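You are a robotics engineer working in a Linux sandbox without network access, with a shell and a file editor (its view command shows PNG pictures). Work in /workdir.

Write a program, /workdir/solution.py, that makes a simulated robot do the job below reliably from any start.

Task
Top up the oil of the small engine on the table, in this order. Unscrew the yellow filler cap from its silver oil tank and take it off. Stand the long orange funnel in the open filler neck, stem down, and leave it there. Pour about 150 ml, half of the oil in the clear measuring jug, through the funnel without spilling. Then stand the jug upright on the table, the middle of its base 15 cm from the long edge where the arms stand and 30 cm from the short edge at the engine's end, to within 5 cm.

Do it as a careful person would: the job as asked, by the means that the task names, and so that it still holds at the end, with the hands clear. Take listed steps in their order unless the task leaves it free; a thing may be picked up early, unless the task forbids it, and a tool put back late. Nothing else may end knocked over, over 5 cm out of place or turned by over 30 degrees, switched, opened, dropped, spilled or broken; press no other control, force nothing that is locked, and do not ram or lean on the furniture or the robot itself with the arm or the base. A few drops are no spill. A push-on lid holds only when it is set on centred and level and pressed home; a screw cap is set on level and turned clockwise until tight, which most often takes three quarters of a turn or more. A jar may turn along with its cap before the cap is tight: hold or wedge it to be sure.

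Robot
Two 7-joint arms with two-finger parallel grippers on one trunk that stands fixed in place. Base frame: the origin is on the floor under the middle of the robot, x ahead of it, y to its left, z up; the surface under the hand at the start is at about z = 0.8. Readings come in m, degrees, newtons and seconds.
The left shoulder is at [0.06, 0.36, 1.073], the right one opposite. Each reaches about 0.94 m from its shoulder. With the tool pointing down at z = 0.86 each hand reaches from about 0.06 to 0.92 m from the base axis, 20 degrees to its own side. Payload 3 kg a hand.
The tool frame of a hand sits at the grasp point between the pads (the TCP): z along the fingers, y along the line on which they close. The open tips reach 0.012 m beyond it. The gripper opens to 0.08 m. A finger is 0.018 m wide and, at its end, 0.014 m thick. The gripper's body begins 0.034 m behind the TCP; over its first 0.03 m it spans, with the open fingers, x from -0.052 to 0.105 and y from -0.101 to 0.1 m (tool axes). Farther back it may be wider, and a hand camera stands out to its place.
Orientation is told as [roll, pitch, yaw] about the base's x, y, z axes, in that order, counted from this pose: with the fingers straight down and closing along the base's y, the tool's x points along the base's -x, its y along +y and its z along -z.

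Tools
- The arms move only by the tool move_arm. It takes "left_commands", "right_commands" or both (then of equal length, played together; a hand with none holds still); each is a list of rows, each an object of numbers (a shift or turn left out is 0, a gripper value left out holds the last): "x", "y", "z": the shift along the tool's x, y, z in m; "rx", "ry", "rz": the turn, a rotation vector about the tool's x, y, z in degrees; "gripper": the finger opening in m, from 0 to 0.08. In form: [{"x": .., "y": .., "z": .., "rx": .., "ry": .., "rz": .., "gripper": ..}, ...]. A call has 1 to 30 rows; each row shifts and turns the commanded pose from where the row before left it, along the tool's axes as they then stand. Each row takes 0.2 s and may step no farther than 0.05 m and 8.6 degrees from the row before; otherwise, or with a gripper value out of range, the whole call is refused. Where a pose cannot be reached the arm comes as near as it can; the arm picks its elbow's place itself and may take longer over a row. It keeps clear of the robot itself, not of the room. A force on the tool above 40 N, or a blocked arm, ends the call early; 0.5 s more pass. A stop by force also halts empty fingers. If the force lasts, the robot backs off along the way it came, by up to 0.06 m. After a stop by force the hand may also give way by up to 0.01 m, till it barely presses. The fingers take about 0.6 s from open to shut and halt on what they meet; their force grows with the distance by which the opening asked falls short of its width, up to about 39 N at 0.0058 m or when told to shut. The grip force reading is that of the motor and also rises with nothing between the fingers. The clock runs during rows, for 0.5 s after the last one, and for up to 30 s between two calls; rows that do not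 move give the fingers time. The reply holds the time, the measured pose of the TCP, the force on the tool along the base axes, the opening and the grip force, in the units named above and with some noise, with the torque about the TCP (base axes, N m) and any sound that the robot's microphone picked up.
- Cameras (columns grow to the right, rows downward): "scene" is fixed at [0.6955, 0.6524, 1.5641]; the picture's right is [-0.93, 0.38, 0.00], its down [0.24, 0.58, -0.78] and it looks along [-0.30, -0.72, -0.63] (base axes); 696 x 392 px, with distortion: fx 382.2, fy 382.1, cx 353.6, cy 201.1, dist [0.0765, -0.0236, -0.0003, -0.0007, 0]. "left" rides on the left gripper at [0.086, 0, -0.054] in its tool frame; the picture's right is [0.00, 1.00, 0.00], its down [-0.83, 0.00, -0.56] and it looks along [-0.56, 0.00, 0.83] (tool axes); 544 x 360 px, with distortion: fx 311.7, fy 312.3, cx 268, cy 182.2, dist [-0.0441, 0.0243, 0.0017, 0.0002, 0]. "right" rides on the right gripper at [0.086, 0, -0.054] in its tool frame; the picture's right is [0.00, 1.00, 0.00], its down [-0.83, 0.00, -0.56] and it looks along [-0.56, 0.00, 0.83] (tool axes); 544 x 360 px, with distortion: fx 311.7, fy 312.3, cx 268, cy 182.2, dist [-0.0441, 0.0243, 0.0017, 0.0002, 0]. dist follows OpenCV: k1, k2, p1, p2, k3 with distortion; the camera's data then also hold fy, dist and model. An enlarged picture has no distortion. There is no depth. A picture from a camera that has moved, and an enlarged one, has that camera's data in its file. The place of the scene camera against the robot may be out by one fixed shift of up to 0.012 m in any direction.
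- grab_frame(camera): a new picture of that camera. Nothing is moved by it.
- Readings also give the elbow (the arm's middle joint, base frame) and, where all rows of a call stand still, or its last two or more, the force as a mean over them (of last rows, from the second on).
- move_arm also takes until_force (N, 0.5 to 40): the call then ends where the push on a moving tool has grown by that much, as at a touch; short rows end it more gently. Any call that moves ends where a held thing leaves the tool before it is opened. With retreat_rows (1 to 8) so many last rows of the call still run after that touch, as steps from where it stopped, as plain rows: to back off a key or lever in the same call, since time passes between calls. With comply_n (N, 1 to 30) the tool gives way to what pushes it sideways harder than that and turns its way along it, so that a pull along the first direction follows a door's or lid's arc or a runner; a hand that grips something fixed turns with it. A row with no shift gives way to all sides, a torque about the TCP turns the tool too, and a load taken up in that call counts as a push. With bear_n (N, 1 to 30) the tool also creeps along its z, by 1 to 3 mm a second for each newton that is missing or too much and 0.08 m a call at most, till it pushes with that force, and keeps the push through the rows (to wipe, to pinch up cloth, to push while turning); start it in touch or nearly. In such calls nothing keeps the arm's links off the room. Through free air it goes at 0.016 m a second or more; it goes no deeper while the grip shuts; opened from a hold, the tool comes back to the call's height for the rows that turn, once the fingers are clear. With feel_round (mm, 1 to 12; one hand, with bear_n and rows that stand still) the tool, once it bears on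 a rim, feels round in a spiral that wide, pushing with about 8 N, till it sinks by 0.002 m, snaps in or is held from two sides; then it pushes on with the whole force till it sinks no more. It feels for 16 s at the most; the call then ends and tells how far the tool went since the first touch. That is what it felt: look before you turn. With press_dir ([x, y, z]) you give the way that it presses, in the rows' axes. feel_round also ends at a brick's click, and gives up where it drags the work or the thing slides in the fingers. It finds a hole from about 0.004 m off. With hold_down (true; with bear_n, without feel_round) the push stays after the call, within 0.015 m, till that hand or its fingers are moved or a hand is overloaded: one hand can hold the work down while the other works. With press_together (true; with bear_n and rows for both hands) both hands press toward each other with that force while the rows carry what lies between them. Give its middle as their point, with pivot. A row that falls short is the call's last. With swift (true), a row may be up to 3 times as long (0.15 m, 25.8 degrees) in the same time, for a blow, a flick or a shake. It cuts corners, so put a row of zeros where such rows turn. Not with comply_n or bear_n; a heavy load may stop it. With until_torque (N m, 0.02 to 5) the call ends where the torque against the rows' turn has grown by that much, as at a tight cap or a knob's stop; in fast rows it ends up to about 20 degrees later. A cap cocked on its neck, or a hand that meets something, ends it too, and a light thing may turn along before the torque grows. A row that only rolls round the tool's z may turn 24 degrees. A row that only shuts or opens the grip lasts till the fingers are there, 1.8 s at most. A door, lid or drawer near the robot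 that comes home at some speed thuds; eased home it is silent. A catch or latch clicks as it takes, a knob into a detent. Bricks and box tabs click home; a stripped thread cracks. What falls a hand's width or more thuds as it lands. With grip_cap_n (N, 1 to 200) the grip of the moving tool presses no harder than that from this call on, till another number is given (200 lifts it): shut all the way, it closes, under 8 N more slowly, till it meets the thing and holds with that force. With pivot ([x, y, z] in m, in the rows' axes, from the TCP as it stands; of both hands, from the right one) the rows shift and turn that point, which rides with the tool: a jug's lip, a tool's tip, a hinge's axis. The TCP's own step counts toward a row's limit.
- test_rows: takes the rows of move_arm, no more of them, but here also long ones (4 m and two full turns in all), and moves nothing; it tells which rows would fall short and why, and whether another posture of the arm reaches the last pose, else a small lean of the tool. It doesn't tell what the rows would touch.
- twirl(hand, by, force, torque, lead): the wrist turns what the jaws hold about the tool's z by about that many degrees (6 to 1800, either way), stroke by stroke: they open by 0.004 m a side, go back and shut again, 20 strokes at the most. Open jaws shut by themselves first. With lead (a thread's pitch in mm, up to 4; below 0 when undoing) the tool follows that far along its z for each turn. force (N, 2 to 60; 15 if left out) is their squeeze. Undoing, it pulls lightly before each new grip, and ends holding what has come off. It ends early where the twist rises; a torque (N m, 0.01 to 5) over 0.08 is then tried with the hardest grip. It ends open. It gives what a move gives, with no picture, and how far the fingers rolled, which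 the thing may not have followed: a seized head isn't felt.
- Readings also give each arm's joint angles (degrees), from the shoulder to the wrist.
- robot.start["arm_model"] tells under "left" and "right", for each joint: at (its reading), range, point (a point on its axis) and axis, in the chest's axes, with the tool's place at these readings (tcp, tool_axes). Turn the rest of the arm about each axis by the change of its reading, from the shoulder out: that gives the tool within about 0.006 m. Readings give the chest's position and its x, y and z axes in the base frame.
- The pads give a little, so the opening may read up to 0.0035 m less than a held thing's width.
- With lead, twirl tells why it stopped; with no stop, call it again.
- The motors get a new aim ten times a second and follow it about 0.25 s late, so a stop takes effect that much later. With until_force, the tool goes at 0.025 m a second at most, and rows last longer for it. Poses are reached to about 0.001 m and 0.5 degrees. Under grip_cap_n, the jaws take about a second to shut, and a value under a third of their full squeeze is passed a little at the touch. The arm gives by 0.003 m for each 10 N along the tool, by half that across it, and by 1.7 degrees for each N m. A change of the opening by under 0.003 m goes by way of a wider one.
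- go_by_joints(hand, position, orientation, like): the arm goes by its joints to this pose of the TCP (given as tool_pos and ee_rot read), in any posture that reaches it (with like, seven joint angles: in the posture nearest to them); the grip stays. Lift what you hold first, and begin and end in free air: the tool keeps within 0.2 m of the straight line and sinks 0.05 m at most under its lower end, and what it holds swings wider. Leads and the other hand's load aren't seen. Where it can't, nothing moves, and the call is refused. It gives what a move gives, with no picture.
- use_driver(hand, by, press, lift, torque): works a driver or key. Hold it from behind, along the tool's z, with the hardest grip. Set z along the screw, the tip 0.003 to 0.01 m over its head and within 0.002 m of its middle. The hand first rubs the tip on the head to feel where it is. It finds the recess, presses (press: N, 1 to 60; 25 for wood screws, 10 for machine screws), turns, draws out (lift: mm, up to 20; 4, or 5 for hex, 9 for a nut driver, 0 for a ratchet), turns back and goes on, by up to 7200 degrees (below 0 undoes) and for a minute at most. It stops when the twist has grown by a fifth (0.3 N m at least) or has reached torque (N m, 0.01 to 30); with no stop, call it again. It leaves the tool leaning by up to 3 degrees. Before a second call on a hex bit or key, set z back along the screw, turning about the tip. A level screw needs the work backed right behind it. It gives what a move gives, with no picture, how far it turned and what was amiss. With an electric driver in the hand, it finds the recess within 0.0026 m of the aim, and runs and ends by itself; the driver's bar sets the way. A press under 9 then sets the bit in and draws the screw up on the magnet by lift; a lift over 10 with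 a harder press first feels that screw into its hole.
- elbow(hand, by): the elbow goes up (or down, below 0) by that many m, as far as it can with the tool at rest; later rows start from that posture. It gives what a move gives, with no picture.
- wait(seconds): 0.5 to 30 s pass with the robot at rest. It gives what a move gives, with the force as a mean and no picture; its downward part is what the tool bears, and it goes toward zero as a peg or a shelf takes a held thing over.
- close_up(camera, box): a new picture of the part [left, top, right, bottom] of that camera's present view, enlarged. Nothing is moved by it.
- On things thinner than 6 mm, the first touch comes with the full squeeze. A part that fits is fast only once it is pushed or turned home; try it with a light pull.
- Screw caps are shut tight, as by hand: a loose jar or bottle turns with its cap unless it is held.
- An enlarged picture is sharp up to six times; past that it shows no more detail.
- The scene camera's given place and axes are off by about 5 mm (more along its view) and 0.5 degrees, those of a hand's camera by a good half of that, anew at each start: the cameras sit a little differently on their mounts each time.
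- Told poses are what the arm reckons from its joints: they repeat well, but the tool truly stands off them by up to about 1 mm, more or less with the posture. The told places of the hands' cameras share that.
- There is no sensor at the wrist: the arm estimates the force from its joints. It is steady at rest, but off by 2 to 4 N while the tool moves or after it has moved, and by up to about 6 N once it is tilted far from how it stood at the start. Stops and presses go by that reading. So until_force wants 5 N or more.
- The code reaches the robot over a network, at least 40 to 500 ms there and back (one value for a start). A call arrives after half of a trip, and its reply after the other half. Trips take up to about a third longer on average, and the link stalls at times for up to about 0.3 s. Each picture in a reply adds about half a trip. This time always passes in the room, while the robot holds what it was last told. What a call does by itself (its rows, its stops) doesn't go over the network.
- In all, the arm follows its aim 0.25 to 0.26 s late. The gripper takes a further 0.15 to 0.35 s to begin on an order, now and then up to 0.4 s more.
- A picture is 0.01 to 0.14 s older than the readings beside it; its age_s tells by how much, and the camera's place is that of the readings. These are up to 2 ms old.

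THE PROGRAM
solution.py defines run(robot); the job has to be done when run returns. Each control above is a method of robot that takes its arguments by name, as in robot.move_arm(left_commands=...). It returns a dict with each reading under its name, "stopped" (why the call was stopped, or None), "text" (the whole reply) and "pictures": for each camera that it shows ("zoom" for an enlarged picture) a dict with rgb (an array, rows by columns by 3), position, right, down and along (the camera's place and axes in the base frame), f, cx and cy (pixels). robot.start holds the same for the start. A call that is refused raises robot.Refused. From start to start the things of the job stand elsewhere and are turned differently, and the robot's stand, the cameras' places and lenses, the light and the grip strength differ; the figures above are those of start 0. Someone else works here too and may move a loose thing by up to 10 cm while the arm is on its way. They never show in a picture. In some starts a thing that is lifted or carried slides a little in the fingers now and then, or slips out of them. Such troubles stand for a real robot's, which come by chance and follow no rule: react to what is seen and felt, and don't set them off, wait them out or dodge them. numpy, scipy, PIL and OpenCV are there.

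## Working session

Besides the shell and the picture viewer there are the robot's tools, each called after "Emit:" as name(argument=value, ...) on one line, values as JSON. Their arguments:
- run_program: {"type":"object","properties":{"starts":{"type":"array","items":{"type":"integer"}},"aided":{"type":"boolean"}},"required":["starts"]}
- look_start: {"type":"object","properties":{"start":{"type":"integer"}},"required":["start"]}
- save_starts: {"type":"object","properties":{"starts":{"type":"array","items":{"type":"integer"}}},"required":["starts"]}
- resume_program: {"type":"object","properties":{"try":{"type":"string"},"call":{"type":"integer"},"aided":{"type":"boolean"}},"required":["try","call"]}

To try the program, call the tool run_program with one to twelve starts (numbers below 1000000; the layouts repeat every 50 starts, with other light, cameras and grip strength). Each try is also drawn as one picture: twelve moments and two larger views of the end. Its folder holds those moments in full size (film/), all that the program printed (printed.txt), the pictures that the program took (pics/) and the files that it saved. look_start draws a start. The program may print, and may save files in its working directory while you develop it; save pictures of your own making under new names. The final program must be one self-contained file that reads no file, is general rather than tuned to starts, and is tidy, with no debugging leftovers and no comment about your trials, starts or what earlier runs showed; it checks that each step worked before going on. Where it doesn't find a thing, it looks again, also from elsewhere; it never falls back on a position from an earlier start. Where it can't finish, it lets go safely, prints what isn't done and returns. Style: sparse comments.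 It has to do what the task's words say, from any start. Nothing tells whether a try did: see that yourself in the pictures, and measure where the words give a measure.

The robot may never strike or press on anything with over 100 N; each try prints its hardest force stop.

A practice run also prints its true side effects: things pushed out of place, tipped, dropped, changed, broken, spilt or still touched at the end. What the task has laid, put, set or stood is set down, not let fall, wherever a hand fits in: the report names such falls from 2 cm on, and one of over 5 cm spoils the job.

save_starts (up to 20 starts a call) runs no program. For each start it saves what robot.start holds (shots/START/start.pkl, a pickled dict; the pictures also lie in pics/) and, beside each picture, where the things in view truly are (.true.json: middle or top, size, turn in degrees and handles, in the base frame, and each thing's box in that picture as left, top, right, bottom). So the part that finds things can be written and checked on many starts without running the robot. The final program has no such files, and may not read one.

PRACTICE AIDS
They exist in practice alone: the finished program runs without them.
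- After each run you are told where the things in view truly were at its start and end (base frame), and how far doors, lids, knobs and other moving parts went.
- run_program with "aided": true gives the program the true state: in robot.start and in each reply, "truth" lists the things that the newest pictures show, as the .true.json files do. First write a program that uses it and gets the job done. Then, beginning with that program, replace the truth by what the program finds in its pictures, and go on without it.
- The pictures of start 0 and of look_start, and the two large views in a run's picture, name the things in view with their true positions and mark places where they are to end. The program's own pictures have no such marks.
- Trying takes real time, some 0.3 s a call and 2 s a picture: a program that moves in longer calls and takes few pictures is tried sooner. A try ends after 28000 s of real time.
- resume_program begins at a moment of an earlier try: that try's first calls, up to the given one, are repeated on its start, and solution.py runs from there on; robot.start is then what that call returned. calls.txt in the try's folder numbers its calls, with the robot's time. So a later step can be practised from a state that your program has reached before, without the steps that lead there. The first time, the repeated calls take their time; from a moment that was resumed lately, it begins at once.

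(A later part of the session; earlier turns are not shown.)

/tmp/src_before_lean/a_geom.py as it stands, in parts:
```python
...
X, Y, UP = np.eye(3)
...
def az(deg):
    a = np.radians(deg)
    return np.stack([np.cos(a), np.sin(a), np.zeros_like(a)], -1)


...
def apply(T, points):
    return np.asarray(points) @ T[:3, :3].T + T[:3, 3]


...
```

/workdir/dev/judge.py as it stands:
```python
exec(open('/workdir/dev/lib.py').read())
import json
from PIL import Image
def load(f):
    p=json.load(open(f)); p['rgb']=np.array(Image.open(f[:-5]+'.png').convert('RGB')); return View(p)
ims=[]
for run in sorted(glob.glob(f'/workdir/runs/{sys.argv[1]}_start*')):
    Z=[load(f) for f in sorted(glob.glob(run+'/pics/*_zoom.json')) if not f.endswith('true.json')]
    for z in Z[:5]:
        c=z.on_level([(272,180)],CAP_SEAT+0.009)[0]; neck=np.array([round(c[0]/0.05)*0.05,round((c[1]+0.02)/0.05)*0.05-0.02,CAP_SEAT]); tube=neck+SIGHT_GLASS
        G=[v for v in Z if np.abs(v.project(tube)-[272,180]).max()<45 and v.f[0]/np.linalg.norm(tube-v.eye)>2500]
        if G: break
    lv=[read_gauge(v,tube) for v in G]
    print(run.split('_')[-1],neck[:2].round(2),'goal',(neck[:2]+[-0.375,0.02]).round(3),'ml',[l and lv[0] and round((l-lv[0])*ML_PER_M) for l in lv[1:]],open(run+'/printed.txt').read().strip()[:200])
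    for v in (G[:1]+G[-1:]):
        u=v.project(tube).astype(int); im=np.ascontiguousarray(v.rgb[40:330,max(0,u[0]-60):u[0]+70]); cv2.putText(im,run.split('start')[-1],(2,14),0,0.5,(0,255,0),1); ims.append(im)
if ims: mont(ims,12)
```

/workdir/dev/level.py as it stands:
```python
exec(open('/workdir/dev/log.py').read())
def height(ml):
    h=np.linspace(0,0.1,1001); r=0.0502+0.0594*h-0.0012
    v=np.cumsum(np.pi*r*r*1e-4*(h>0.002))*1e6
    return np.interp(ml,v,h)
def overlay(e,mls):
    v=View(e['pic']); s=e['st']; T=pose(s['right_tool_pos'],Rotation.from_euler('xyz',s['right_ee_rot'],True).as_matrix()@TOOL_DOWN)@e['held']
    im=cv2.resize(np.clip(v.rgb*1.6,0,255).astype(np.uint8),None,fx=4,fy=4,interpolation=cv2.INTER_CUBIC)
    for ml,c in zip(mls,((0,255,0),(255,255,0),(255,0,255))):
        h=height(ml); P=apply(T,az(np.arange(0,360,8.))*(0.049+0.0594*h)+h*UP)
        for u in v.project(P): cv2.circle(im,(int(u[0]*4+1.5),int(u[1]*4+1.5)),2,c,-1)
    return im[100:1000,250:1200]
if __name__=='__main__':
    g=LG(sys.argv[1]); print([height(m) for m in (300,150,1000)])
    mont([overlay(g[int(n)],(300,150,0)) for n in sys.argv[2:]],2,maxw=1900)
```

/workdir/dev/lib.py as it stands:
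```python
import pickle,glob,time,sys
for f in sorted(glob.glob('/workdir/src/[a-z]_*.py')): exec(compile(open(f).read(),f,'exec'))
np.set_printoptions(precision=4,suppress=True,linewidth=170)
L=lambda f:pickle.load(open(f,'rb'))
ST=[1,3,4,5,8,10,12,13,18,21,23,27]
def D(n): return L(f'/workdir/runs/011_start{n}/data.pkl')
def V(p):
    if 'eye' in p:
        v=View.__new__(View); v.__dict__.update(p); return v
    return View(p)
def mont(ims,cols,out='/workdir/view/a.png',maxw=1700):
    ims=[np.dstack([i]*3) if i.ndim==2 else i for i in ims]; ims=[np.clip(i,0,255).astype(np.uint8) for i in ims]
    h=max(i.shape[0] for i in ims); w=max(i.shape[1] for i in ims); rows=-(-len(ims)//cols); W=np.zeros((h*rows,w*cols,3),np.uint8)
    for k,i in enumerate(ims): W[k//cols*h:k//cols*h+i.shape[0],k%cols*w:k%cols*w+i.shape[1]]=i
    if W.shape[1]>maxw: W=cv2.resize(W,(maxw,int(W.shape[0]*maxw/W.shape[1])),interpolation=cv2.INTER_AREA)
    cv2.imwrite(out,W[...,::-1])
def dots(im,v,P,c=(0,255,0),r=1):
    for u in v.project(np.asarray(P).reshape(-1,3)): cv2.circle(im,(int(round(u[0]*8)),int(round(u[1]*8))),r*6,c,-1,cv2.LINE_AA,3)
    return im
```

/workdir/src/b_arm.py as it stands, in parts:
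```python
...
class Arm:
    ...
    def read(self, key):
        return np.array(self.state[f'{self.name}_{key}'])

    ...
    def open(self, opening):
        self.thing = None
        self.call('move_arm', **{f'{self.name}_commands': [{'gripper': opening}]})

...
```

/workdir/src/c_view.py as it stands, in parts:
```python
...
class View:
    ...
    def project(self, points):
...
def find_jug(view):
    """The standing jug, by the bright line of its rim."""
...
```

View /workdir/runs/046_start322/film.png

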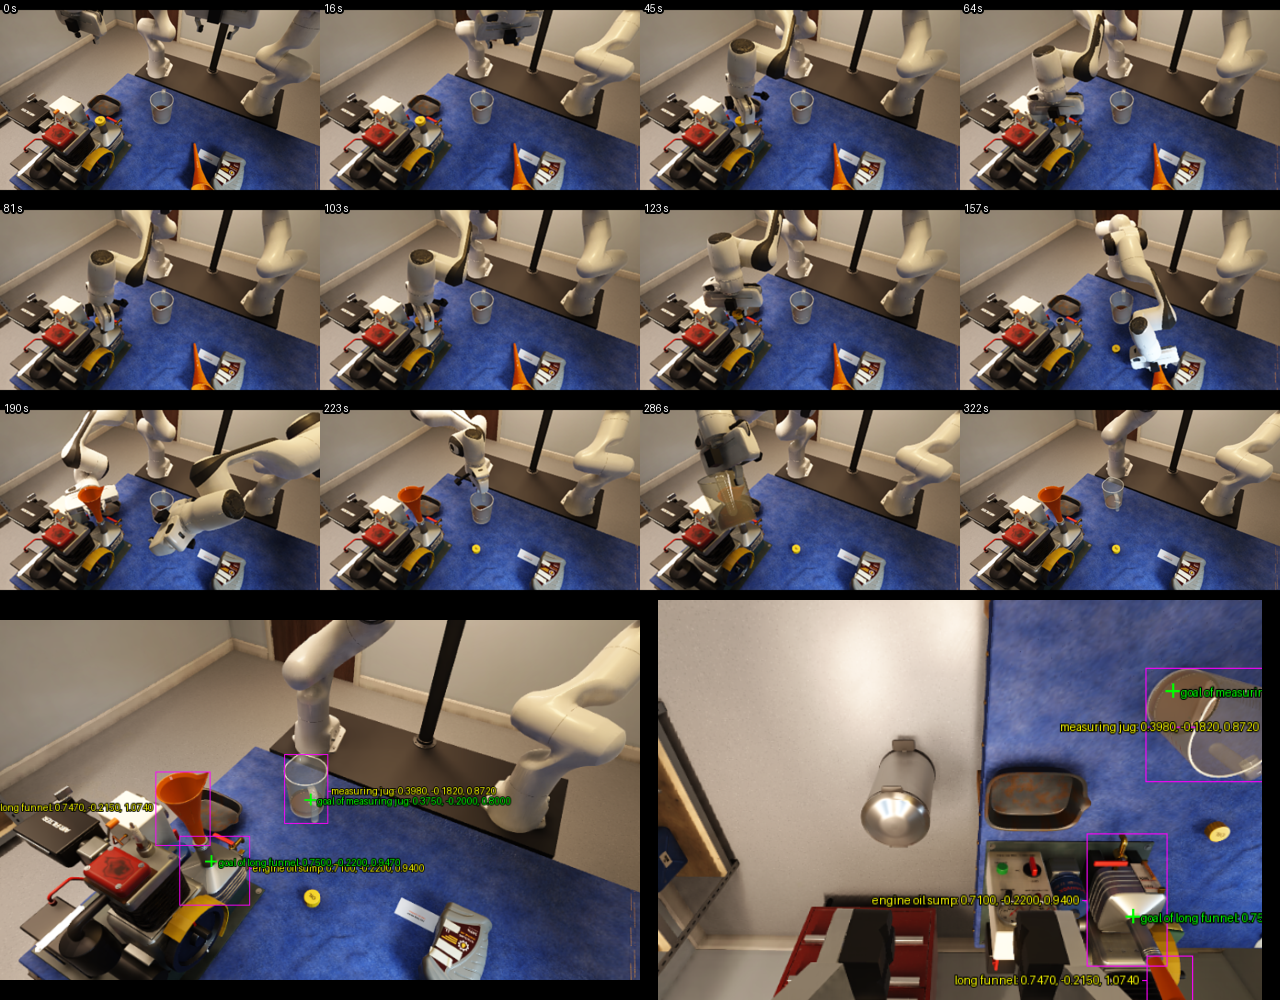

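Emit:
run_program(starts=[30,31,32,33,34,35,36,37,38,39])

```text
start 30: the program ran to its end; ended at 308 s after 147 calls; force stops 0; side effects: none; picture: runs/047_start30/film.png
truly, at the start (base frame, m): engine oil sump middle [0.71, -0.32, 0.94], turned -90.0 degrees; long funnel middle [0.634, 0.092, 0.824], turned 118.0 degrees; oil filler neck top [0.75, -0.32, 0.947], turned -90.0 degrees; measuring jug middle [0.348, -0.068, 0.872], turned 0.0 degrees; oil filler cap middle [0.75, -0.32, 1.021], turned -90.0 degrees; oil drain valve middle [0.658, -0.366, 0.894], turned to 0.0 degrees (shut 0.0, open 90.0)
truly, at the end (base frame, m): engine oil sump middle [0.71, -0.32, 0.94], turned -90.0 degrees; long funnel middle [0.747, -0.315, 1.075], turned 117.0 degrees; oil filler neck top [0.75, -0.32, 0.947], turned -90.0 degrees; measuring jug middle [0.399, -0.3, 0.872], turned -25.0 degrees
truly, parts that move: oil drain valve turns from 0 (shut) to 90 (open) degrees: 0 at the start, 0 to 0 on the way, 0 at the end; throttle lever turns from 0 (shut) to 40 (open) degrees: -0 at the start, -0 to -0 on the way, -0 at the end; choke lever turns from 0 (shut) to 40 (open) degrees: -0 at the start, -0 to -0 on the way, -0 at the end; air filter latch turns from 0 (shut) to 90 (open) degrees: 0 at the start, 0 to 0 on the way, 0 at the end; air filter lid turns from 0 (shut) to 105 (open) degrees: -0 at the start, -0 to -0 on the way, -0 at the end; flywheel turns from 0 (shut) to 360 (open) degrees: 0 at the start, 0 to 0 on the way, 0 at the end; battery master switch turns from 0 (shut) to 90 (open) degrees: 0 at the start, 0 to 0 on the way, 0 at the end; release button slides from 0 (shut) to 4 (open) mm: -0 at the start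, -0 to -0 on the way, -0 at the end
The cap slipped out of the hand.

start 31: the program ran to its end; ended at 284 s after 143 calls; force stops 0; side effects: none; picture: runs/047_start31/film.png
truly, at the start (base frame, m): engine oil sump middle [0.66, -0.22, 0.94], turned -90.0 degrees; long funnel middle [0.584, 0.193, 0.824], turned 118.0 degrees; oil filler neck top [0.7, -0.22, 0.947], turned -90.0 degrees; measuring jug middle [0.318, 0.081, 0.872], turned 35.0 degrees; oil filler cap middle [0.7, -0.22, 1.021], turned -90.0 degrees; throttle lever middle [0.798, -0.297, 1.127], turned to -0.0 degrees (shut 0.0, open 40.0); sooty spark plug middle [0.799, -0.22, 1.15], turned -90.0 degrees; air filter latch middle [0.787, -0.428, 1.131], turned to 0.0 degrees (shut 0.0, open 90.0); choke lever middle [0.798, -0.316, 1.047], turned to -0.0 degrees (shut 0.0, open 40.0); air filter lid middle [0.831, -0.388, 1.118], turned to -0.0 degrees (shut 0.0, open 105.0); oil drain valve middle [0.608, -0.266, 0.894], turned to 0.0 degrees (shut 0.0, open 90.0); release button middle [0.652, -0.455, 0.928], slid to -0.0 (shut 0.0, open 0.004)
truly, at the end (base frame, m): engine oil sump middle [0.66, -0.22, 0.94], turned -90.0 degrees; long funnel middle [0.697, -0.215, 1.074], turned 119.0 degrees; oil filler neck top [0.7, -0.22, 0.947], turned -90.0 degrees; measuring jug middle [0.351, -0.198, 0.872], turned 0.0 degrees
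truly, parts that move: throttle lever turns from 0 (shut) to 40 (open) degrees: -0 at the start, -0 to -0 on the way, -0 at the end; air filter latch turns from 0 (shut) to 90 (open) degrees: 0 at the start, 0 to 0 on the way, 0 at the end; choke lever turns from 0 (shut) to 40 (open) degrees: -0 at the start, -0 to -0 on the way, -0 at the end; air filter lid turns from 0 (shut) to 105 (open) degrees: -0 at the start, -0 to -0 on the way, -0 at the end; oil drain valve turns from 0 (shut) to 90 (open) degrees: 0 at the start, 0 to 0 on the way, 0 at the end; release button slides from 0 (shut) to 4 (open) mm: -0 at the start, -0 to -0 on the way, -0 at the end; flywheel turns from 0 (shut) to 360 (open) degrees: 0 at the start, 0 to 0 on the way, 0 at the end; battery master switch turns from 0 (shut) to 90 (open) degrees: 0 at the start, 0 to 0 on the way, 0 at the end

start 32: the program ran to its end; ended at 319 s after 144 calls; force stops 0; side effects: none; picture: runs/047_start32/film.png
truly, at the start (base frame, m): engine oil sump middle [0.71, -0.27, 0.94], turned -90.0 degrees; long funnel middle [0.634, 0.142, 0.824], turned 118.0 degrees; oil filler neck top [0.75, -0.27, 0.947], turned -90.0 degrees; measuring jug middle [0.324, -0.168, 0.872], turned 32.0 degrees; table front strip top [0.355, 0.25, 0.8], turned -90.0 degrees; oil filler cap middle [0.75, -0.27, 1.021], turned -90.0 degrees
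truly, at the end (base frame, m): engine oil sump middle [0.71, -0.27, 0.94], turned -90.0 degrees; long funnel middle [0.747, -0.265, 1.075], turned 125.0 degrees; oil filler neck top [0.75, -0.27, 0.947], turned -90.0 degrees; measuring jug middle [0.398, -0.239, 0.872], turned 0.0 degrees; table front strip top [0.355, 0.25, 0.8], turned -90.0 degrees
truly, parts that move: throttle lever turns from 0 (shut) to 40 (open) degrees: -0 at the start, -0 to -0 on the way, -0 at the end; air filter latch turns from 0 (shut) to 90 (open) degrees: 0 at the start, 0 to 0 on the way, 0 at the end; choke lever turns from 0 (shut) to 40 (open) degrees: -0 at the start, -0 to -0 on the way, -0 at the end; air filter lid turns from 0 (shut) to 105 (open) degrees: -0 at the start, -0 to -0 on the way, -0 at the end; oil drain valve turns from 0 (shut) to 90 (open) degrees: 0 at the start, 0 to 0 on the way, 0 at the end; flywheel turns from 0 (shut) to 360 (open) degrees: 0 at the start, 0 to 0 on the way, 0 at the end; battery master switch turns from 0 (shut) to 90 (open) degrees: 0 at the start, 0 to 0 on the way, 0 at the end; release button slides from 0 (shut) to 4 (open) mm: -0 at the start, -0 to -0 on the way, -0 at the end

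start 33: the program ran to its end; ended at 253 s after 148 calls; force stops 0; side effects: none; picture: runs/047_start33/film.png
truly, at the start (base frame, m): engine oil sump middle [0.66, -0.27, 0.94], turned -90.0 degrees; long funnel middle [0.584, 0.143, 0.824], turned 118.0 degrees; oil filler neck top [0.7, -0.27, 0.947], turned -90.0 degrees; measuring jug middle [0.345, 0.064, 0.872], turned 66.0 degrees; table front strip top [0.305, 0.25, 0.8], turned -90.0 degrees; oil filler cap middle [0.7, -0.27, 1.021], turned -90.0 degrees; sooty spark plug middle [0.799, -0.27, 1.15], turned -90.0 degrees; throttle lever middle [0.798, -0.347, 1.127], turned to -0.0 degrees (shut 0.0, open 40.0); air filter latch middle [0.787, -0.478, 1.131], turned to 0.0 degrees (shut 0.0, open 90.0); choke lever middle [0.798, -0.366, 1.047], turned to -0.0 degrees (shut 0.0, open 40.0); oil drain valve middle [0.608, -0.316, 0.894], turned to 0.0 degrees (shut 0.0, open 90.0); air filter lid middle [0.831, -0.438, 1.118], turned to -0.0 degrees (shut 0.0, open 105.0)
truly, at the end (base frame, m): engine oil sump middle [0.66, -0.27, 0.94], turned -90.0 degrees; long funnel middle [0.697, -0.265, 1.074], turned 118.0 degrees; oil filler neck top [0.7, -0.27, 0.947], turned -90.0 degrees; measuring jug middle [0.35, -0.239, 0.872], turned 0.0 degrees; table front strip top [0.305, 0.25, 0.8], turned -90.0 degrees
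truly, parts that move: throttle lever turns from 0 (shut) to 40 (open) degrees: -0 at the start, -0 to -0 on the way, -0 at the end; air filter latch turns from 0 (shut) to 90 (open) degrees: 0 at the start, 0 to 0 on the way, 0 at the end; choke lever turns from 0 (shut) to 40 (open) degrees: -0 at the start, -0 to -0 on the way, -0 at the end; oil drain valve turns from 0 (shut) to 90 (open) degrees: 0 at the start, 0 to 0 on the way, 0 at the end; air filter lid turns from 0 (shut) to 105 (open) degrees: -0 at the start, -0 to -0 on the way, -0 at the end; flywheel turns from 0 (shut) to 360 (open) degrees: 0 at the start, 0 to 0 on the way, 0 at the end; release button slides from 0 (shut) to 4 (open) mm: -0 at the start, -0 to -0 on the way, -0 at the end; battery master switch turns from 0 (shut) to 90 (open) degrees: 0 at the start, 0 to 0 on the way, 0 at the end
The cap slipped out of the hand.

start 34: the program ran to its end; ended at 285 s after 148 calls; force stops 0; side effects: none; picture: runs/047_start34/film.png
truly, at the start (base frame, m): engine oil sump middle [0.66, -0.22, 0.94], turned -90.0 degrees; long funnel middle [0.584, 0.193, 0.824], turned 118.0 degrees; oil filler neck top [0.7, -0.22, 0.947], turned -90.0 degrees; measuring jug middle [0.408, -0.045, 0.872], turned 124.0 degrees; table front strip top [0.305, 0.3, 0.8], turned -90.0 degrees; air filter latch middle [0.788, -0.428, 1.131], turned to 0.0 degrees (shut 0.0, open 90.0); throttle lever middle [0.798, -0.297, 1.127], turned to -0.0 degrees (shut 0.0, open 40.0); oil filler cap middle [0.7, -0.22, 1.021], turned -90.0 degrees; sooty spark plug middle [0.799, -0.22, 1.15], turned -90.0 degrees; air filter lid middle [0.831, -0.388, 1.118], turned to -0.0 degrees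 (shut 0.0, open 105.0); choke lever middle [0.798, -0.315, 1.047], turned to -0.0 degrees (shut 0.0, open 40.0); release button middle [0.653, -0.455, 0.928], slid to -0.0 (shut 0.0, open 0.004); oil drain valve middle [0.608, -0.266, 0.894], turned to 0.0 degrees (shut 0.0, open 90.0); used oil filter middle [0.705, -0.325, 0.896], turned -90.0 degrees
truly, at the end (base frame, m): engine oil sump middle [0.66, -0.22, 0.94], turned -90.0 degrees; long funnel middle [0.697, -0.215, 1.075], turned 124.0 degrees; oil filler neck top [0.7, -0.22, 0.947], turned -90.0 degrees; measuring jug middle [0.352, -0.192, 0.872], turned 1.0 degrees; table front strip top [0.305, 0.3, 0.8], turned -90.0 degrees
truly, parts that move: air filter latch turns from 0 (shut) to 90 (open) degrees: 0 at the start, 0 to 0 on the way, 0 at the end; throttle lever turns from 0 (shut) to 40 (open) degrees: -0 at the start, -0 to -0 on the way, -0 at the end; air filter lid turns from 0 (shut) to 105 (open) degrees: -0 at the start, -0 to -0 on the way, -0 at the end; choke lever turns from 0 (shut) to 40 (open) degrees: -0 at the start, -0 to -0 on the way, -0 at the end; release button slides from 0 (shut) to 4 (open) mm: -0 at the start, -0 to -0 on the way, -0 at the end; oil drain valve turns from 0 (shut) to 90 (open) degrees: 0 at the start, 0 to 0 on the way, 0 at the end; flywheel turns from 0 (shut) to 360 (open) degrees: 0 at the start, 0 to 0 on the way, 0 at the end; battery master switch turns from 0 (shut) to 90 (open) degrees: 0 at the start, 0 to 0 on the way, 0 at the end

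start 35: the program ran to its end; ended at 304 s after 141 calls; force stops 0; side effects: none; picture: runs/047_start35/film.png
truly, at the start (base frame, m): engine oil sump middle [0.71, -0.22, 0.94], turned -90.0 degrees; long funnel middle [0.634, 0.193, 0.824], turned 118.0 degrees; oil filler neck top [0.75, -0.22, 0.947], turned -90.0 degrees; measuring jug middle [0.324, 0.008, 0.872], turned 45.0 degrees; table front strip top [0.355, 0.3, 0.8], turned -90.0 degrees
truly, at the end (base frame, m): engine oil sump middle [0.71, -0.22, 0.94], turned -90.0 degrees; long funnel middle [0.746, -0.215, 1.075], turned 127.0 degrees; oil filler neck top [0.75, -0.22, 0.947], turned -90.0 degrees; measuring jug middle [0.395, -0.19, 0.872], turned 24.0 degrees
truly, parts that move: throttle lever turns from 0 (shut) to 40 (open) degrees: -0 at the start, -0 to -0 on the way, -0 at the end; air filter lid turns from 0 (shut) to 105 (open) degrees: -0 at the start, -0 to -0 on the way, -0 at the end; choke lever turns from 0 (shut) to 40 (open) degrees: -0 at the start, -0 to -0 on the way, -0 at the end; air filter latch turns from 0 (shut) to 90 (open) degrees: 0 at the start, 0 to 0 on the way, 0 at the end; oil drain valve turns from 0 (shut) to 90 (open) degrees: 0 at the start, 0 to 0 on the way, 0 at the end; flywheel turns from 0 (shut) to 360 (open) degrees: 0 at the start, 0 to 0 on the way, 0 at the end; battery master switch turns from 0 (shut) to 90 (open) degrees: 0 at the start, 0 to 0 on the way, 0 at the end; release button slides from 0 (shut) to 4 (open) mm: -0 at the start, -0 to -0 on the way, -0 at the end

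start 36: the program ran to its end; ended at 340 s after 166 calls; force stops 0; side effects: none; picture: runs/047_start36/film.png
truly, at the start (base frame, m): engine oil sump middle [0.71, -0.27, 0.94], turned -90.0 degrees; long funnel middle [0.634, 0.142, 0.824], turned 118.0 degrees; oil filler neck top [0.75, -0.27, 0.947], turned -90.0 degrees; measuring jug middle [0.281, -0.23, 0.872], turned -81.0 degrees; table front strip top [0.355, 0.25, 0.8], turned -90.0 degrees; air filter latch middle [0.837, -0.478, 1.131], turned to 0.0 degrees (shut 0.0, open 90.0); throttle lever middle [0.848, -0.347, 1.127], turned to -0.0 degrees (shut 0.0, open 40.0); oil filler cap middle [0.75, -0.27, 1.021], turned -90.0 degrees; sooty spark plug middle [0.849, -0.27, 1.15], turned -90.0 degrees; air filter lid middle [0.881, -0.438, 1.118], turned to -0.0 degrees (shut 0.0, open 105.0); choke lever middle [0.848, -0.366, 1.047], turned to -0.0 degrees (shut 0.0, open 40.0); release button middle [0.702, -0.505, 0.928], slid to -0.0 (shut 0.0, open 0.004); oil drain valve middle [0.658, -0.316, 0.894], turned to 0.0 degrees (shut 0.0, open 90.0)
truly, at the end (base frame, m): engine oil sump middle [0.71, -0.27, 0.94], turned -90.0 degrees; long funnel middle [0.746, -0.265, 1.074], turned 124.0 degrees; oil filler neck top [0.75, -0.27, 0.947], turned -90.0 degrees; measuring jug middle [0.401, -0.241, 0.872], turned 1.0 degrees; table front strip top [0.355, 0.25, 0.8], turned -90.0 degrees
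truly, parts that move: air filter latch turns from 0 (shut) to 90 (open) degrees: 0 at the start, 0 to 0 on the way, 0 at the end; throttle lever turns from 0 (shut) to 40 (open) degrees: -0 at the start, -0 to -0 on the way, -0 at the end; air filter lid turns from 0 (shut) to 105 (open) degrees: -0 at the start, -0 to -0 on the way, -0 at the end; choke lever turns from 0 (shut) to 40 (open) degrees: -0 at the start, -0 to -0 on the way, -0 at the end; release button slides from 0 (shut) to 4 (open) mm: -0 at the start, -0 to -0 on the way, -0 at the end; oil drain valve turns from 0 (shut) to 90 (open) degrees: 0 at the start, 0 to 0 on the way, 0 at the end; flywheel turns from 0 (shut) to 360 (open) degrees: 0 at the start, 0 to 0 on the way, 0 at the end; battery master switch turns from 0 (shut) to 90 (open) degrees: 0 at the start, 0 to 0 on the way, 0 at the end

start 37: the program ran to its end; ended at 272 s after 144 calls; force stops 0; side effects: none; picture: runs/047_start37/film.png
truly, at the start (base frame, m): engine oil sump middle [0.66, -0.17, 0.94], turned -90.0 degrees; long funnel middle [0.584, 0.243, 0.824], turned 118.0 degrees; oil filler neck top [0.7, -0.17, 0.947], turned -90.0 degrees; measuring jug middle [0.338, 0.024, 0.872], turned 165.0 degrees; table front strip top [0.305, 0.35, 0.8], turned -90.0 degrees; air filter latch middle [0.787, -0.378, 1.131], turned to 0.0 degrees (shut 0.0, open 90.0); throttle lever middle [0.798, -0.247, 1.127], turned to -0.0 degrees (shut 0.0, open 40.0); air filter lid middle [0.831, -0.338, 1.118], turned to -0.0 degrees (shut 0.0, open 105.0); sooty spark plug middle [0.799, -0.17, 1.15], turned -90.0 degrees; oil filler cap middle [0.7, -0.17, 1.021], turned -90.0 degrees; choke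 lever middle [0.798, -0.266, 1.047], turned to -0.0 degrees (shut 0.0, open 40.0); release button middle [0.652, -0.405, 0.928], slid to -0.0 (shut 0.0, open 0.004); oil drain valve middle [0.608, -0.216, 0.894], turned to 0.0 degrees (shut 0.0, open 90.0)
truly, at the end (base frame, m): engine oil sump middle [0.66, -0.17, 0.94], turned -90.0 degrees; long funnel middle [0.697, -0.165, 1.074], turned 119.0 degrees; oil filler neck top [0.7, -0.17, 0.947], turned -90.0 degrees; measuring jug middle [0.346, -0.138, 0.872], turned 19.0 degrees; table front strip top [0.305, 0.35, 0.8], turned -90.0 degrees
truly, parts that move: air filter latch turns from 0 (shut) to 90 (open) degrees: 0 at the start, 0 to 0 on the way, 0 at the end; throttle lever turns from 0 (shut) to 40 (open) degrees: -0 at the start, -0 to -0 on the way, -0 at the end; air filter lid turns from 0 (shut) to 105 (open) degrees: -0 at the start, -0 to -0 on the way, -0 at the end; choke lever turns from 0 (shut) to 40 (open) degrees: -0 at the start, -0 to -0 on the way, -0 at the end; release button slides from 0 (shut) to 4 (open) mm: -0 at the start, -0 to -0 on the way, -0 at the end; oil drain valve turns from 0 (shut) to 90 (open) degrees: 0 at the start, 0 to 0 on the way, 0 at the end; flywheel turns from 0 (shut) to 360 (open) degrees: 0 at the start, 0 to 0 on the way, 0 at the end; battery master switch turns from 0 (shut) to 90 (open) degrees: 0 at the start, 0 to 0 on the way, 0 at the end

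start 38: the program ran to its end; ended at 331 s after 171 calls; force stops 0; side effects: none; picture: runs/047_start38/film.png
truly, at the start (base frame, m): engine oil sump middle [0.66, -0.22, 0.94], turned -90.0 degrees; long funnel middle [0.584, 0.193, 0.824], turned 118.0 degrees; oil filler neck top [0.7, -0.22, 0.947], turned -90.0 degrees; measuring jug middle [0.299, 0.122, 0.872], turned -17.0 degrees; table front strip top [0.305, 0.3, 0.8], turned -90.0 degrees; throttle lever middle [0.798, -0.297, 1.127], turned to -0.0 degrees (shut 0.0, open 40.0); sooty spark plug middle [0.799, -0.22, 1.15], turned -90.0 degrees; air filter latch middle [0.788, -0.428, 1.131], turned to 0.0 degrees (shut 0.0, open 90.0); oil filler cap middle [0.7, -0.22, 1.021], turned -90.0 degrees; air filter lid middle [0.831, -0.388, 1.118], turned to -0.0 degrees (shut 0.0, open 105.0); choke lever middle [0.798, -0.315, 1.047], turned to -0.0 degrees (shut 0.0, open 40.0)
truly, at the end (base frame, m): engine oil sump middle [0.66, -0.22, 0.94], turned -90.0 degrees; long funnel middle [0.696, -0.215, 1.075], turned 125.0 degrees; oil filler neck top [0.7, -0.22, 0.947], turned -90.0 degrees; measuring jug middle [0.341, -0.2, 0.872], turned -6.0 degrees; table front strip top [0.305, 0.3, 0.8], turned -90.0 degrees
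truly, parts that move: throttle lever turns from 0 (shut) to 40 (open) degrees: -0 at the start, -0 to -0 on the way, -0 at the end; air filter latch turns from 0 (shut) to 90 (open) degrees: 0 at the start, 0 to 0 on the way, 0 at the end; air filter lid turns from 0 (shut) to 105 (open) degrees: -0 at the start, -0 to -0 on the way, -0 at the end; choke lever turns from 0 (shut) to 40 (open) degrees: -0 at the start, -0 to -0 on the way, -0 at the end; oil drain valve turns from 0 (shut) to 90 (open) degrees: 0 at the start, 0 to 0 on the way, 0 at the end; flywheel turns from 0 (shut) to 360 (open) degrees: 0 at the start, 0 to 0 on the way, 0 at the end; release button slides from 0 (shut) to 4 (open) mm: -0 at the start, -0 to -0 on the way, -0 at the end; battery master switch turns from 0 (shut) to 90 (open) degrees: 0 at the start, 0 to 0 on the way, 0 at the end

start 39: the program ran to its end; ended at 316 s after 162 calls; force stops 0; side effects: none; picture: runs/047_start39/film.png
truly, at the start (base frame, m): engine oil sump middle [0.76, -0.17, 0.94], turned -90.0 degrees; long funnel middle [0.684, 0.242, 0.824], turned 118.0 degrees; oil filler neck top [0.8, -0.17, 0.947], turned -90.0 degrees; measuring jug middle [0.352, 0.095, 0.872], turned 2.0 degrees; table front strip top [0.405, 0.35, 0.8], turned -90.0 degrees; oil filler cap middle [0.8, -0.17, 1.021], turned -90.0 degrees; sooty spark plug middle [0.899, -0.17, 1.15], turned -90.0 degrees; throttle lever middle [0.898, -0.247, 1.127], turned to -0.0 degrees (shut 0.0, open 40.0); air filter latch middle [0.887, -0.378, 1.131], turned to 0.0 degrees (shut 0.0, open 90.0); air filter lid middle [0.931, -0.338, 1.118], turned to -0.0 degrees (shut 0.0, open 105.0); choke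 lever middle [0.898, -0.266, 1.047], turned to -0.0 degrees (shut 0.0, open 40.0); oil drain valve middle [0.708, -0.216, 0.894], turned to 0.0 degrees (shut 0.0, open 90.0)
truly, at the end (base frame, m): engine oil sump middle [0.76, -0.17, 0.94], turned -90.0 degrees; long funnel middle [0.801, -0.164, 1.075], turned 80.0 degrees; oil filler neck top [0.8, -0.17, 0.947], turned -90.0 degrees; measuring jug middle [0.442, -0.133, 0.872], turned 47.0 degrees; table front strip top [0.405, 0.35, 0.8], turned -90.0 degrees
truly, parts that move: throttle lever turns from 0 (shut) to 40 (open) degrees: -0 at the start, -0 to -0 on the way, -0 at the end; air filter latch turns from 0 (shut) to 90 (open) degrees: 0 at the start, 0 to 0 on the way, 0 at the end; air filter lid turns from 0 (shut) to 105 (open) degrees: -0 at the start, -0 to -0 on the way, -0 at the end; choke lever turns from 0 (shut) to 40 (open) degrees: -0 at the start, -0 to -0 on the way, -0 at the end; oil drain valve turns from 0 (shut) to 90 (open) degrees: 0 at the start, 0 to 0 on the way, 0 at the end; release button slides from 0 (shut) to 4 (open) mm: -0 at the start, -0 to -0 on the way, -0 at the end; flywheel turns from 0 (shut) to 360 (open) degrees: 0 at the start, 0 to 0 on the way, 0 at the end; battery master switch turns from 0 (shut) to 90 (open) degrees: 0 at the start, 0 to 0 on the way, 0 at the end
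```

```bash
cd /workdir; python3 dev/judge.py 047; cp view/a.png view/gauges.png; python3 - <<'E'
exec(open('/workdir/dev/lib.py').read())
ims=[]
for r in sorted(glob.glob('runs/047_start*')):
    im=cv2.imread(r+'/film.png')[620:980,0:640,::-1].copy(); cv2.putText(im,r[-2:],(5,22),0,0.8,(0,255,0),2); ims.append(im)
mont(ims,3,maxw=1800)
E
```

```text
start30 [ 0.75 -0.32] goal [ 0.375 -0.3  ] ml [88, 151] The cap slipped out of the hand.
start31 [ 0.7  -0.22] goal [ 0.325 -0.2  ] ml [92, 150] 
start32 [ 0.75 -0.27] goal [ 0.375 -0.25 ] ml [93, 156] 
start33 [ 0.7  -0.27] goal [ 0.325 -0.25 ] ml [88, 152] The cap slipped out of the hand.
start34 [ 0.7  -0.22] goal [ 0.325 -0.2  ] ml [90, 150] 
start35 [ 0.75 -0.22] goal [ 0.375 -0.2  ] ml [96, 151] 
start36 [ 0.75 -0.27] goal [ 0.375 -0.25 ] ml [92, 152] 
start37 [ 0.7  -0.17] goal [ 0.325 -0.15 ] ml [94, 148] 
start38 [ 0.7  -0.22] goal [ 0.325 -0.2  ] ml [92, 153] 
start39 [ 0.8  -0.17] goal [ 0.425 -0.15 ] ml [79, 152] 
```

View /workdir/view/a.png

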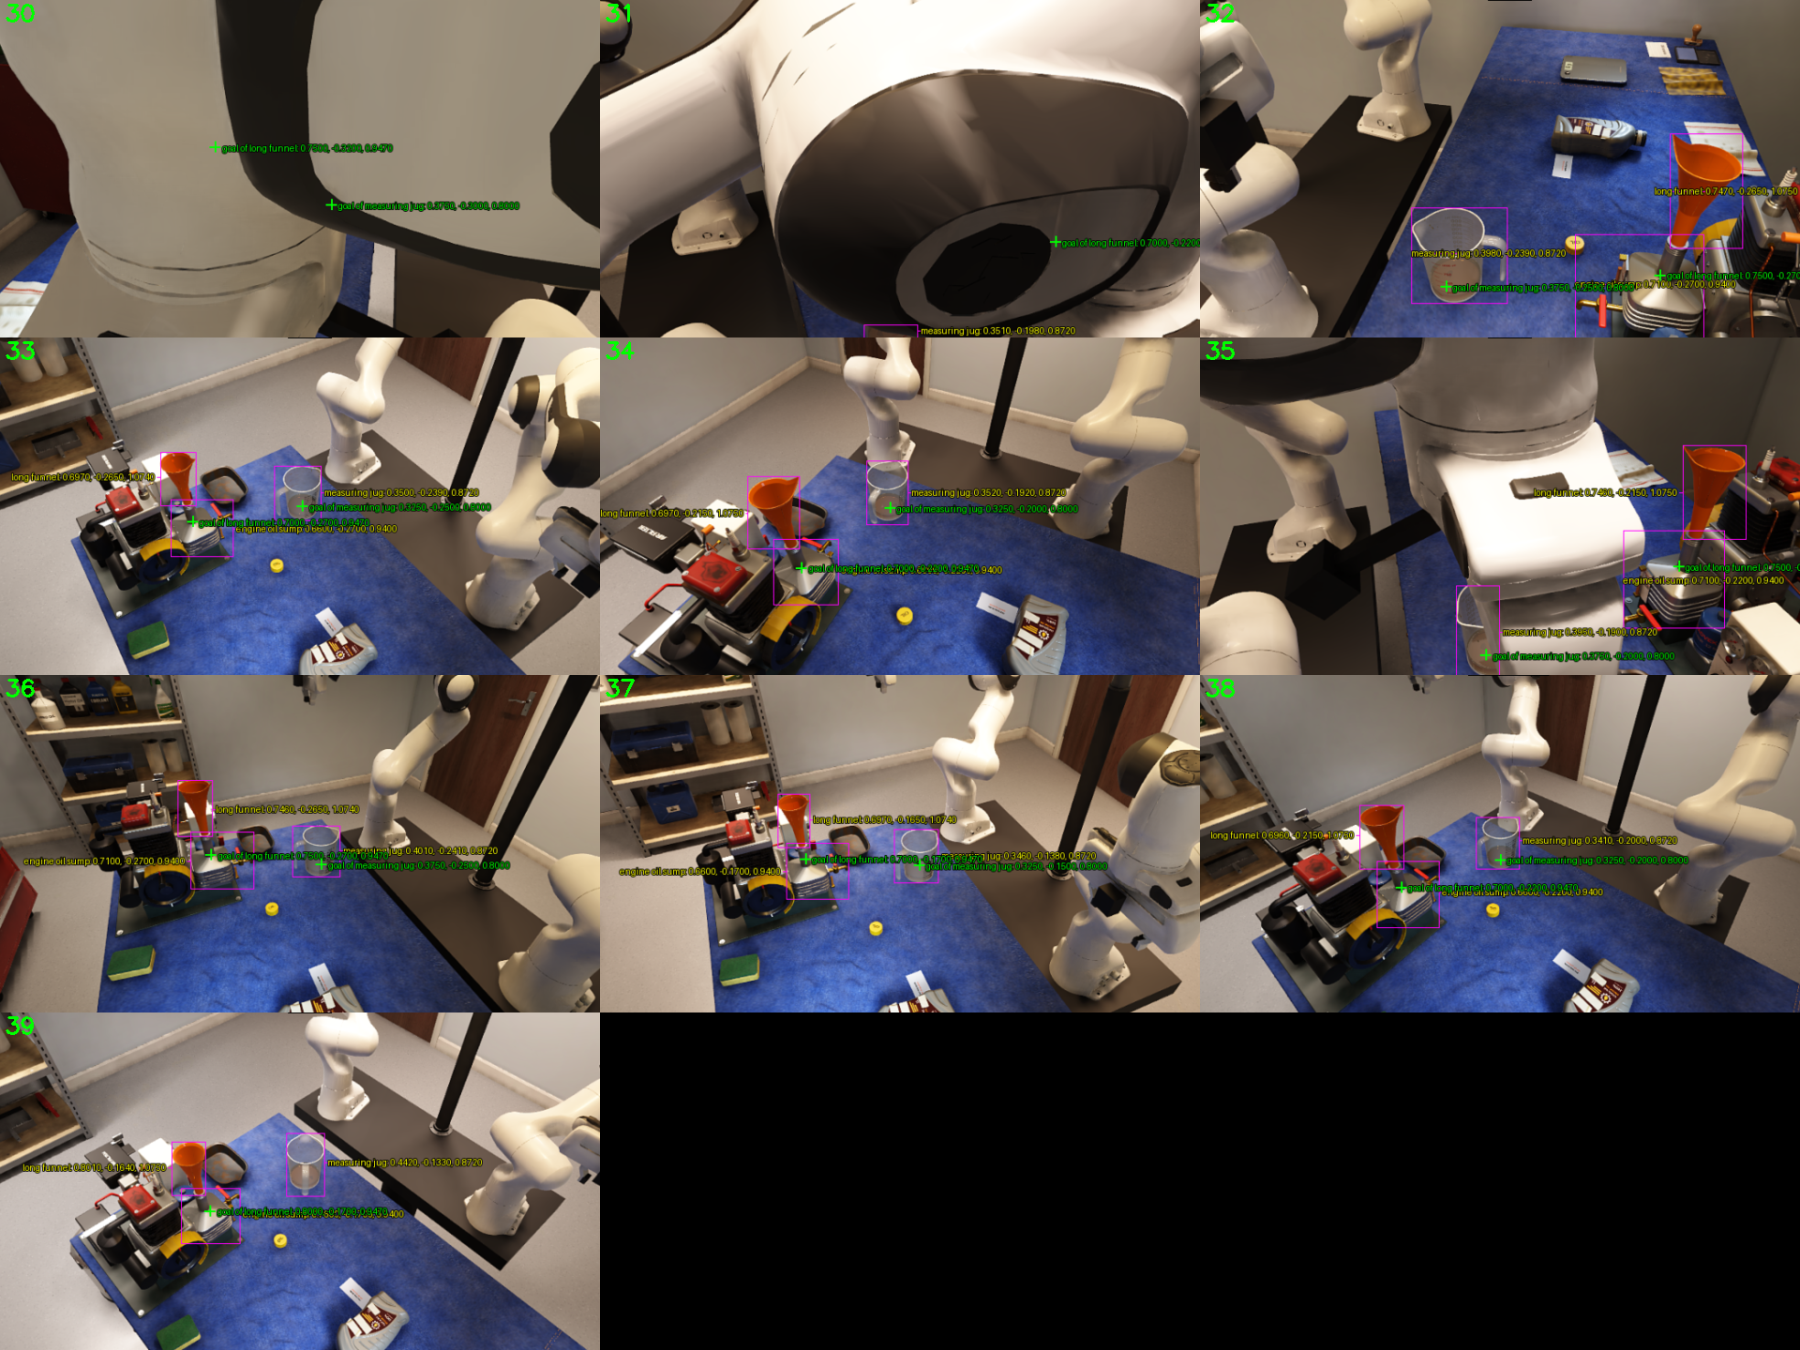

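View /workdir/view/gauges.png

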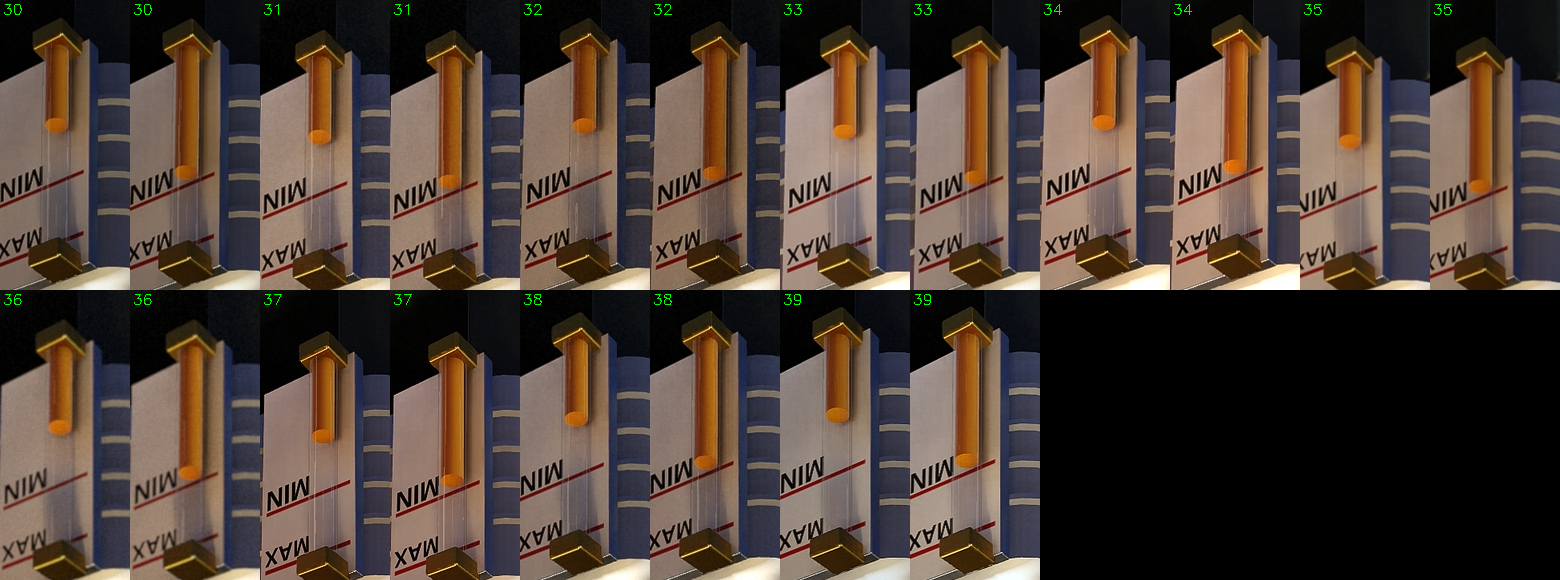

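```bash
cd /workdir; ls runs/047_start32/film | head -20; python3 - <<'E'
exec(open('/workdir/dev/log.py').read())
import json
from PIL import Image
exec(open('dev/level.py').read().split("def overlay")[0].split("\n",1)[1])
def load(f):
    p=json.load(open(f)); p['rgb']=np.array(Image.open(f[:-5]+'.png').convert('RGB')); return View(p)
ims=[]
for run in ('047_start30','047_start31','047_start39'):
    R=[load(f) for f in sorted(glob.glob(f'runs/{run}/pics/*_right.json')) if not f.endswith('true.json')]
    S=[(v,find_jug(v)) for v in R[-1:]]
    for v in R[1:]:
        T=find_jug(v)
        if T is not None and np.linalg.norm(v.eye-T[:3,3])>0.42: first=(v,T)
        if T is not None and np.linalg.norm(v.eye-T[:3,3])<0.42: break
    for v,T in (first,S[0]):
        k=6; u=v.project(apply(T,[0,0,0.05])).astype(int); im=cv2.resize(np.clip(v.rgb*1.5,0,255).astype(np.uint8),None,fx=k,fy=k,interpolation=cv2.INTER_CUBIC)
        for ml,c in ((300,(0,255,0)),(150,(255,255,0))):
            h=height(ml)
            for p in v.project(apply(T,az(np.arange(0,360,10.))*(0.049+0.0594*h)+h*UP)): cv2.circle(im,(int(p[0]*k+2.5),int(p[1]*k+2.5)),2,c,-1)
        ims.append(im[max(0,(u[1]-48)*k):(u[1]+48)*k,max(0,(u[0]-48)*k):(u[0]+48)*k])
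mont(ims[::2]+ims[1::2],3)
P=np.array([json.load(open(f))['position'] for f in glob.glob('runs/04[067]_start*/pics/000_scene.json')]); print(P[np.argsort(P[:,0])].round(2).tolist())
E
```

```text
00_0s.png
01_18s.png
02_45s.png
03_64s.png
04_81s.png
05_100s.png
06_134s.png
07_159s.png
08_191s.png
09_227s.png
10_283s.png
11_319s.png
[[0.16, -0.65, 1.59], [0.25, 0.66, 1.53], [0.25, -0.74, 1.53], [0.59, -0.77, 1.55], [0.63, -0.77, 1.54], [0.67, 0.35, 1.71], [0.68, 0.4, 1.71], [0.72, 0.86, 1.88], [0.73, 0.6, 1.51], [0.73, 0.31, 1.76], [0.73, 0.72, 1.63], [0.75, 0.46, 1.59], [0.76, 0.54, 1.55], [0.79, 0.86, 1.69], [0.8, 0.84, 1.86], [0.85, -0.66, 1.58], [0.85, 0.41, 1.68], [0.88, 0.18, 1.71], [0.9, 0.36, 1.6], [0.91, 0.62, 1.97], [0.94, -0.18, 1.74], [0.95, 0.25, 1.74], [0.96, -0.19, 1.7], [0.96, 0.38, 1.59], [0.96, 0.28, 1.73], [1.0, 0.19, 1.63], [1.0, 0.25, 1.69], [1.0, 0.13, 1.72], [1.01, 0.38, 1.55], [1.04, 0.21, 1.64], [1.11, 0.56, 2.01], [1.13, 0.35, 1.98]]
```

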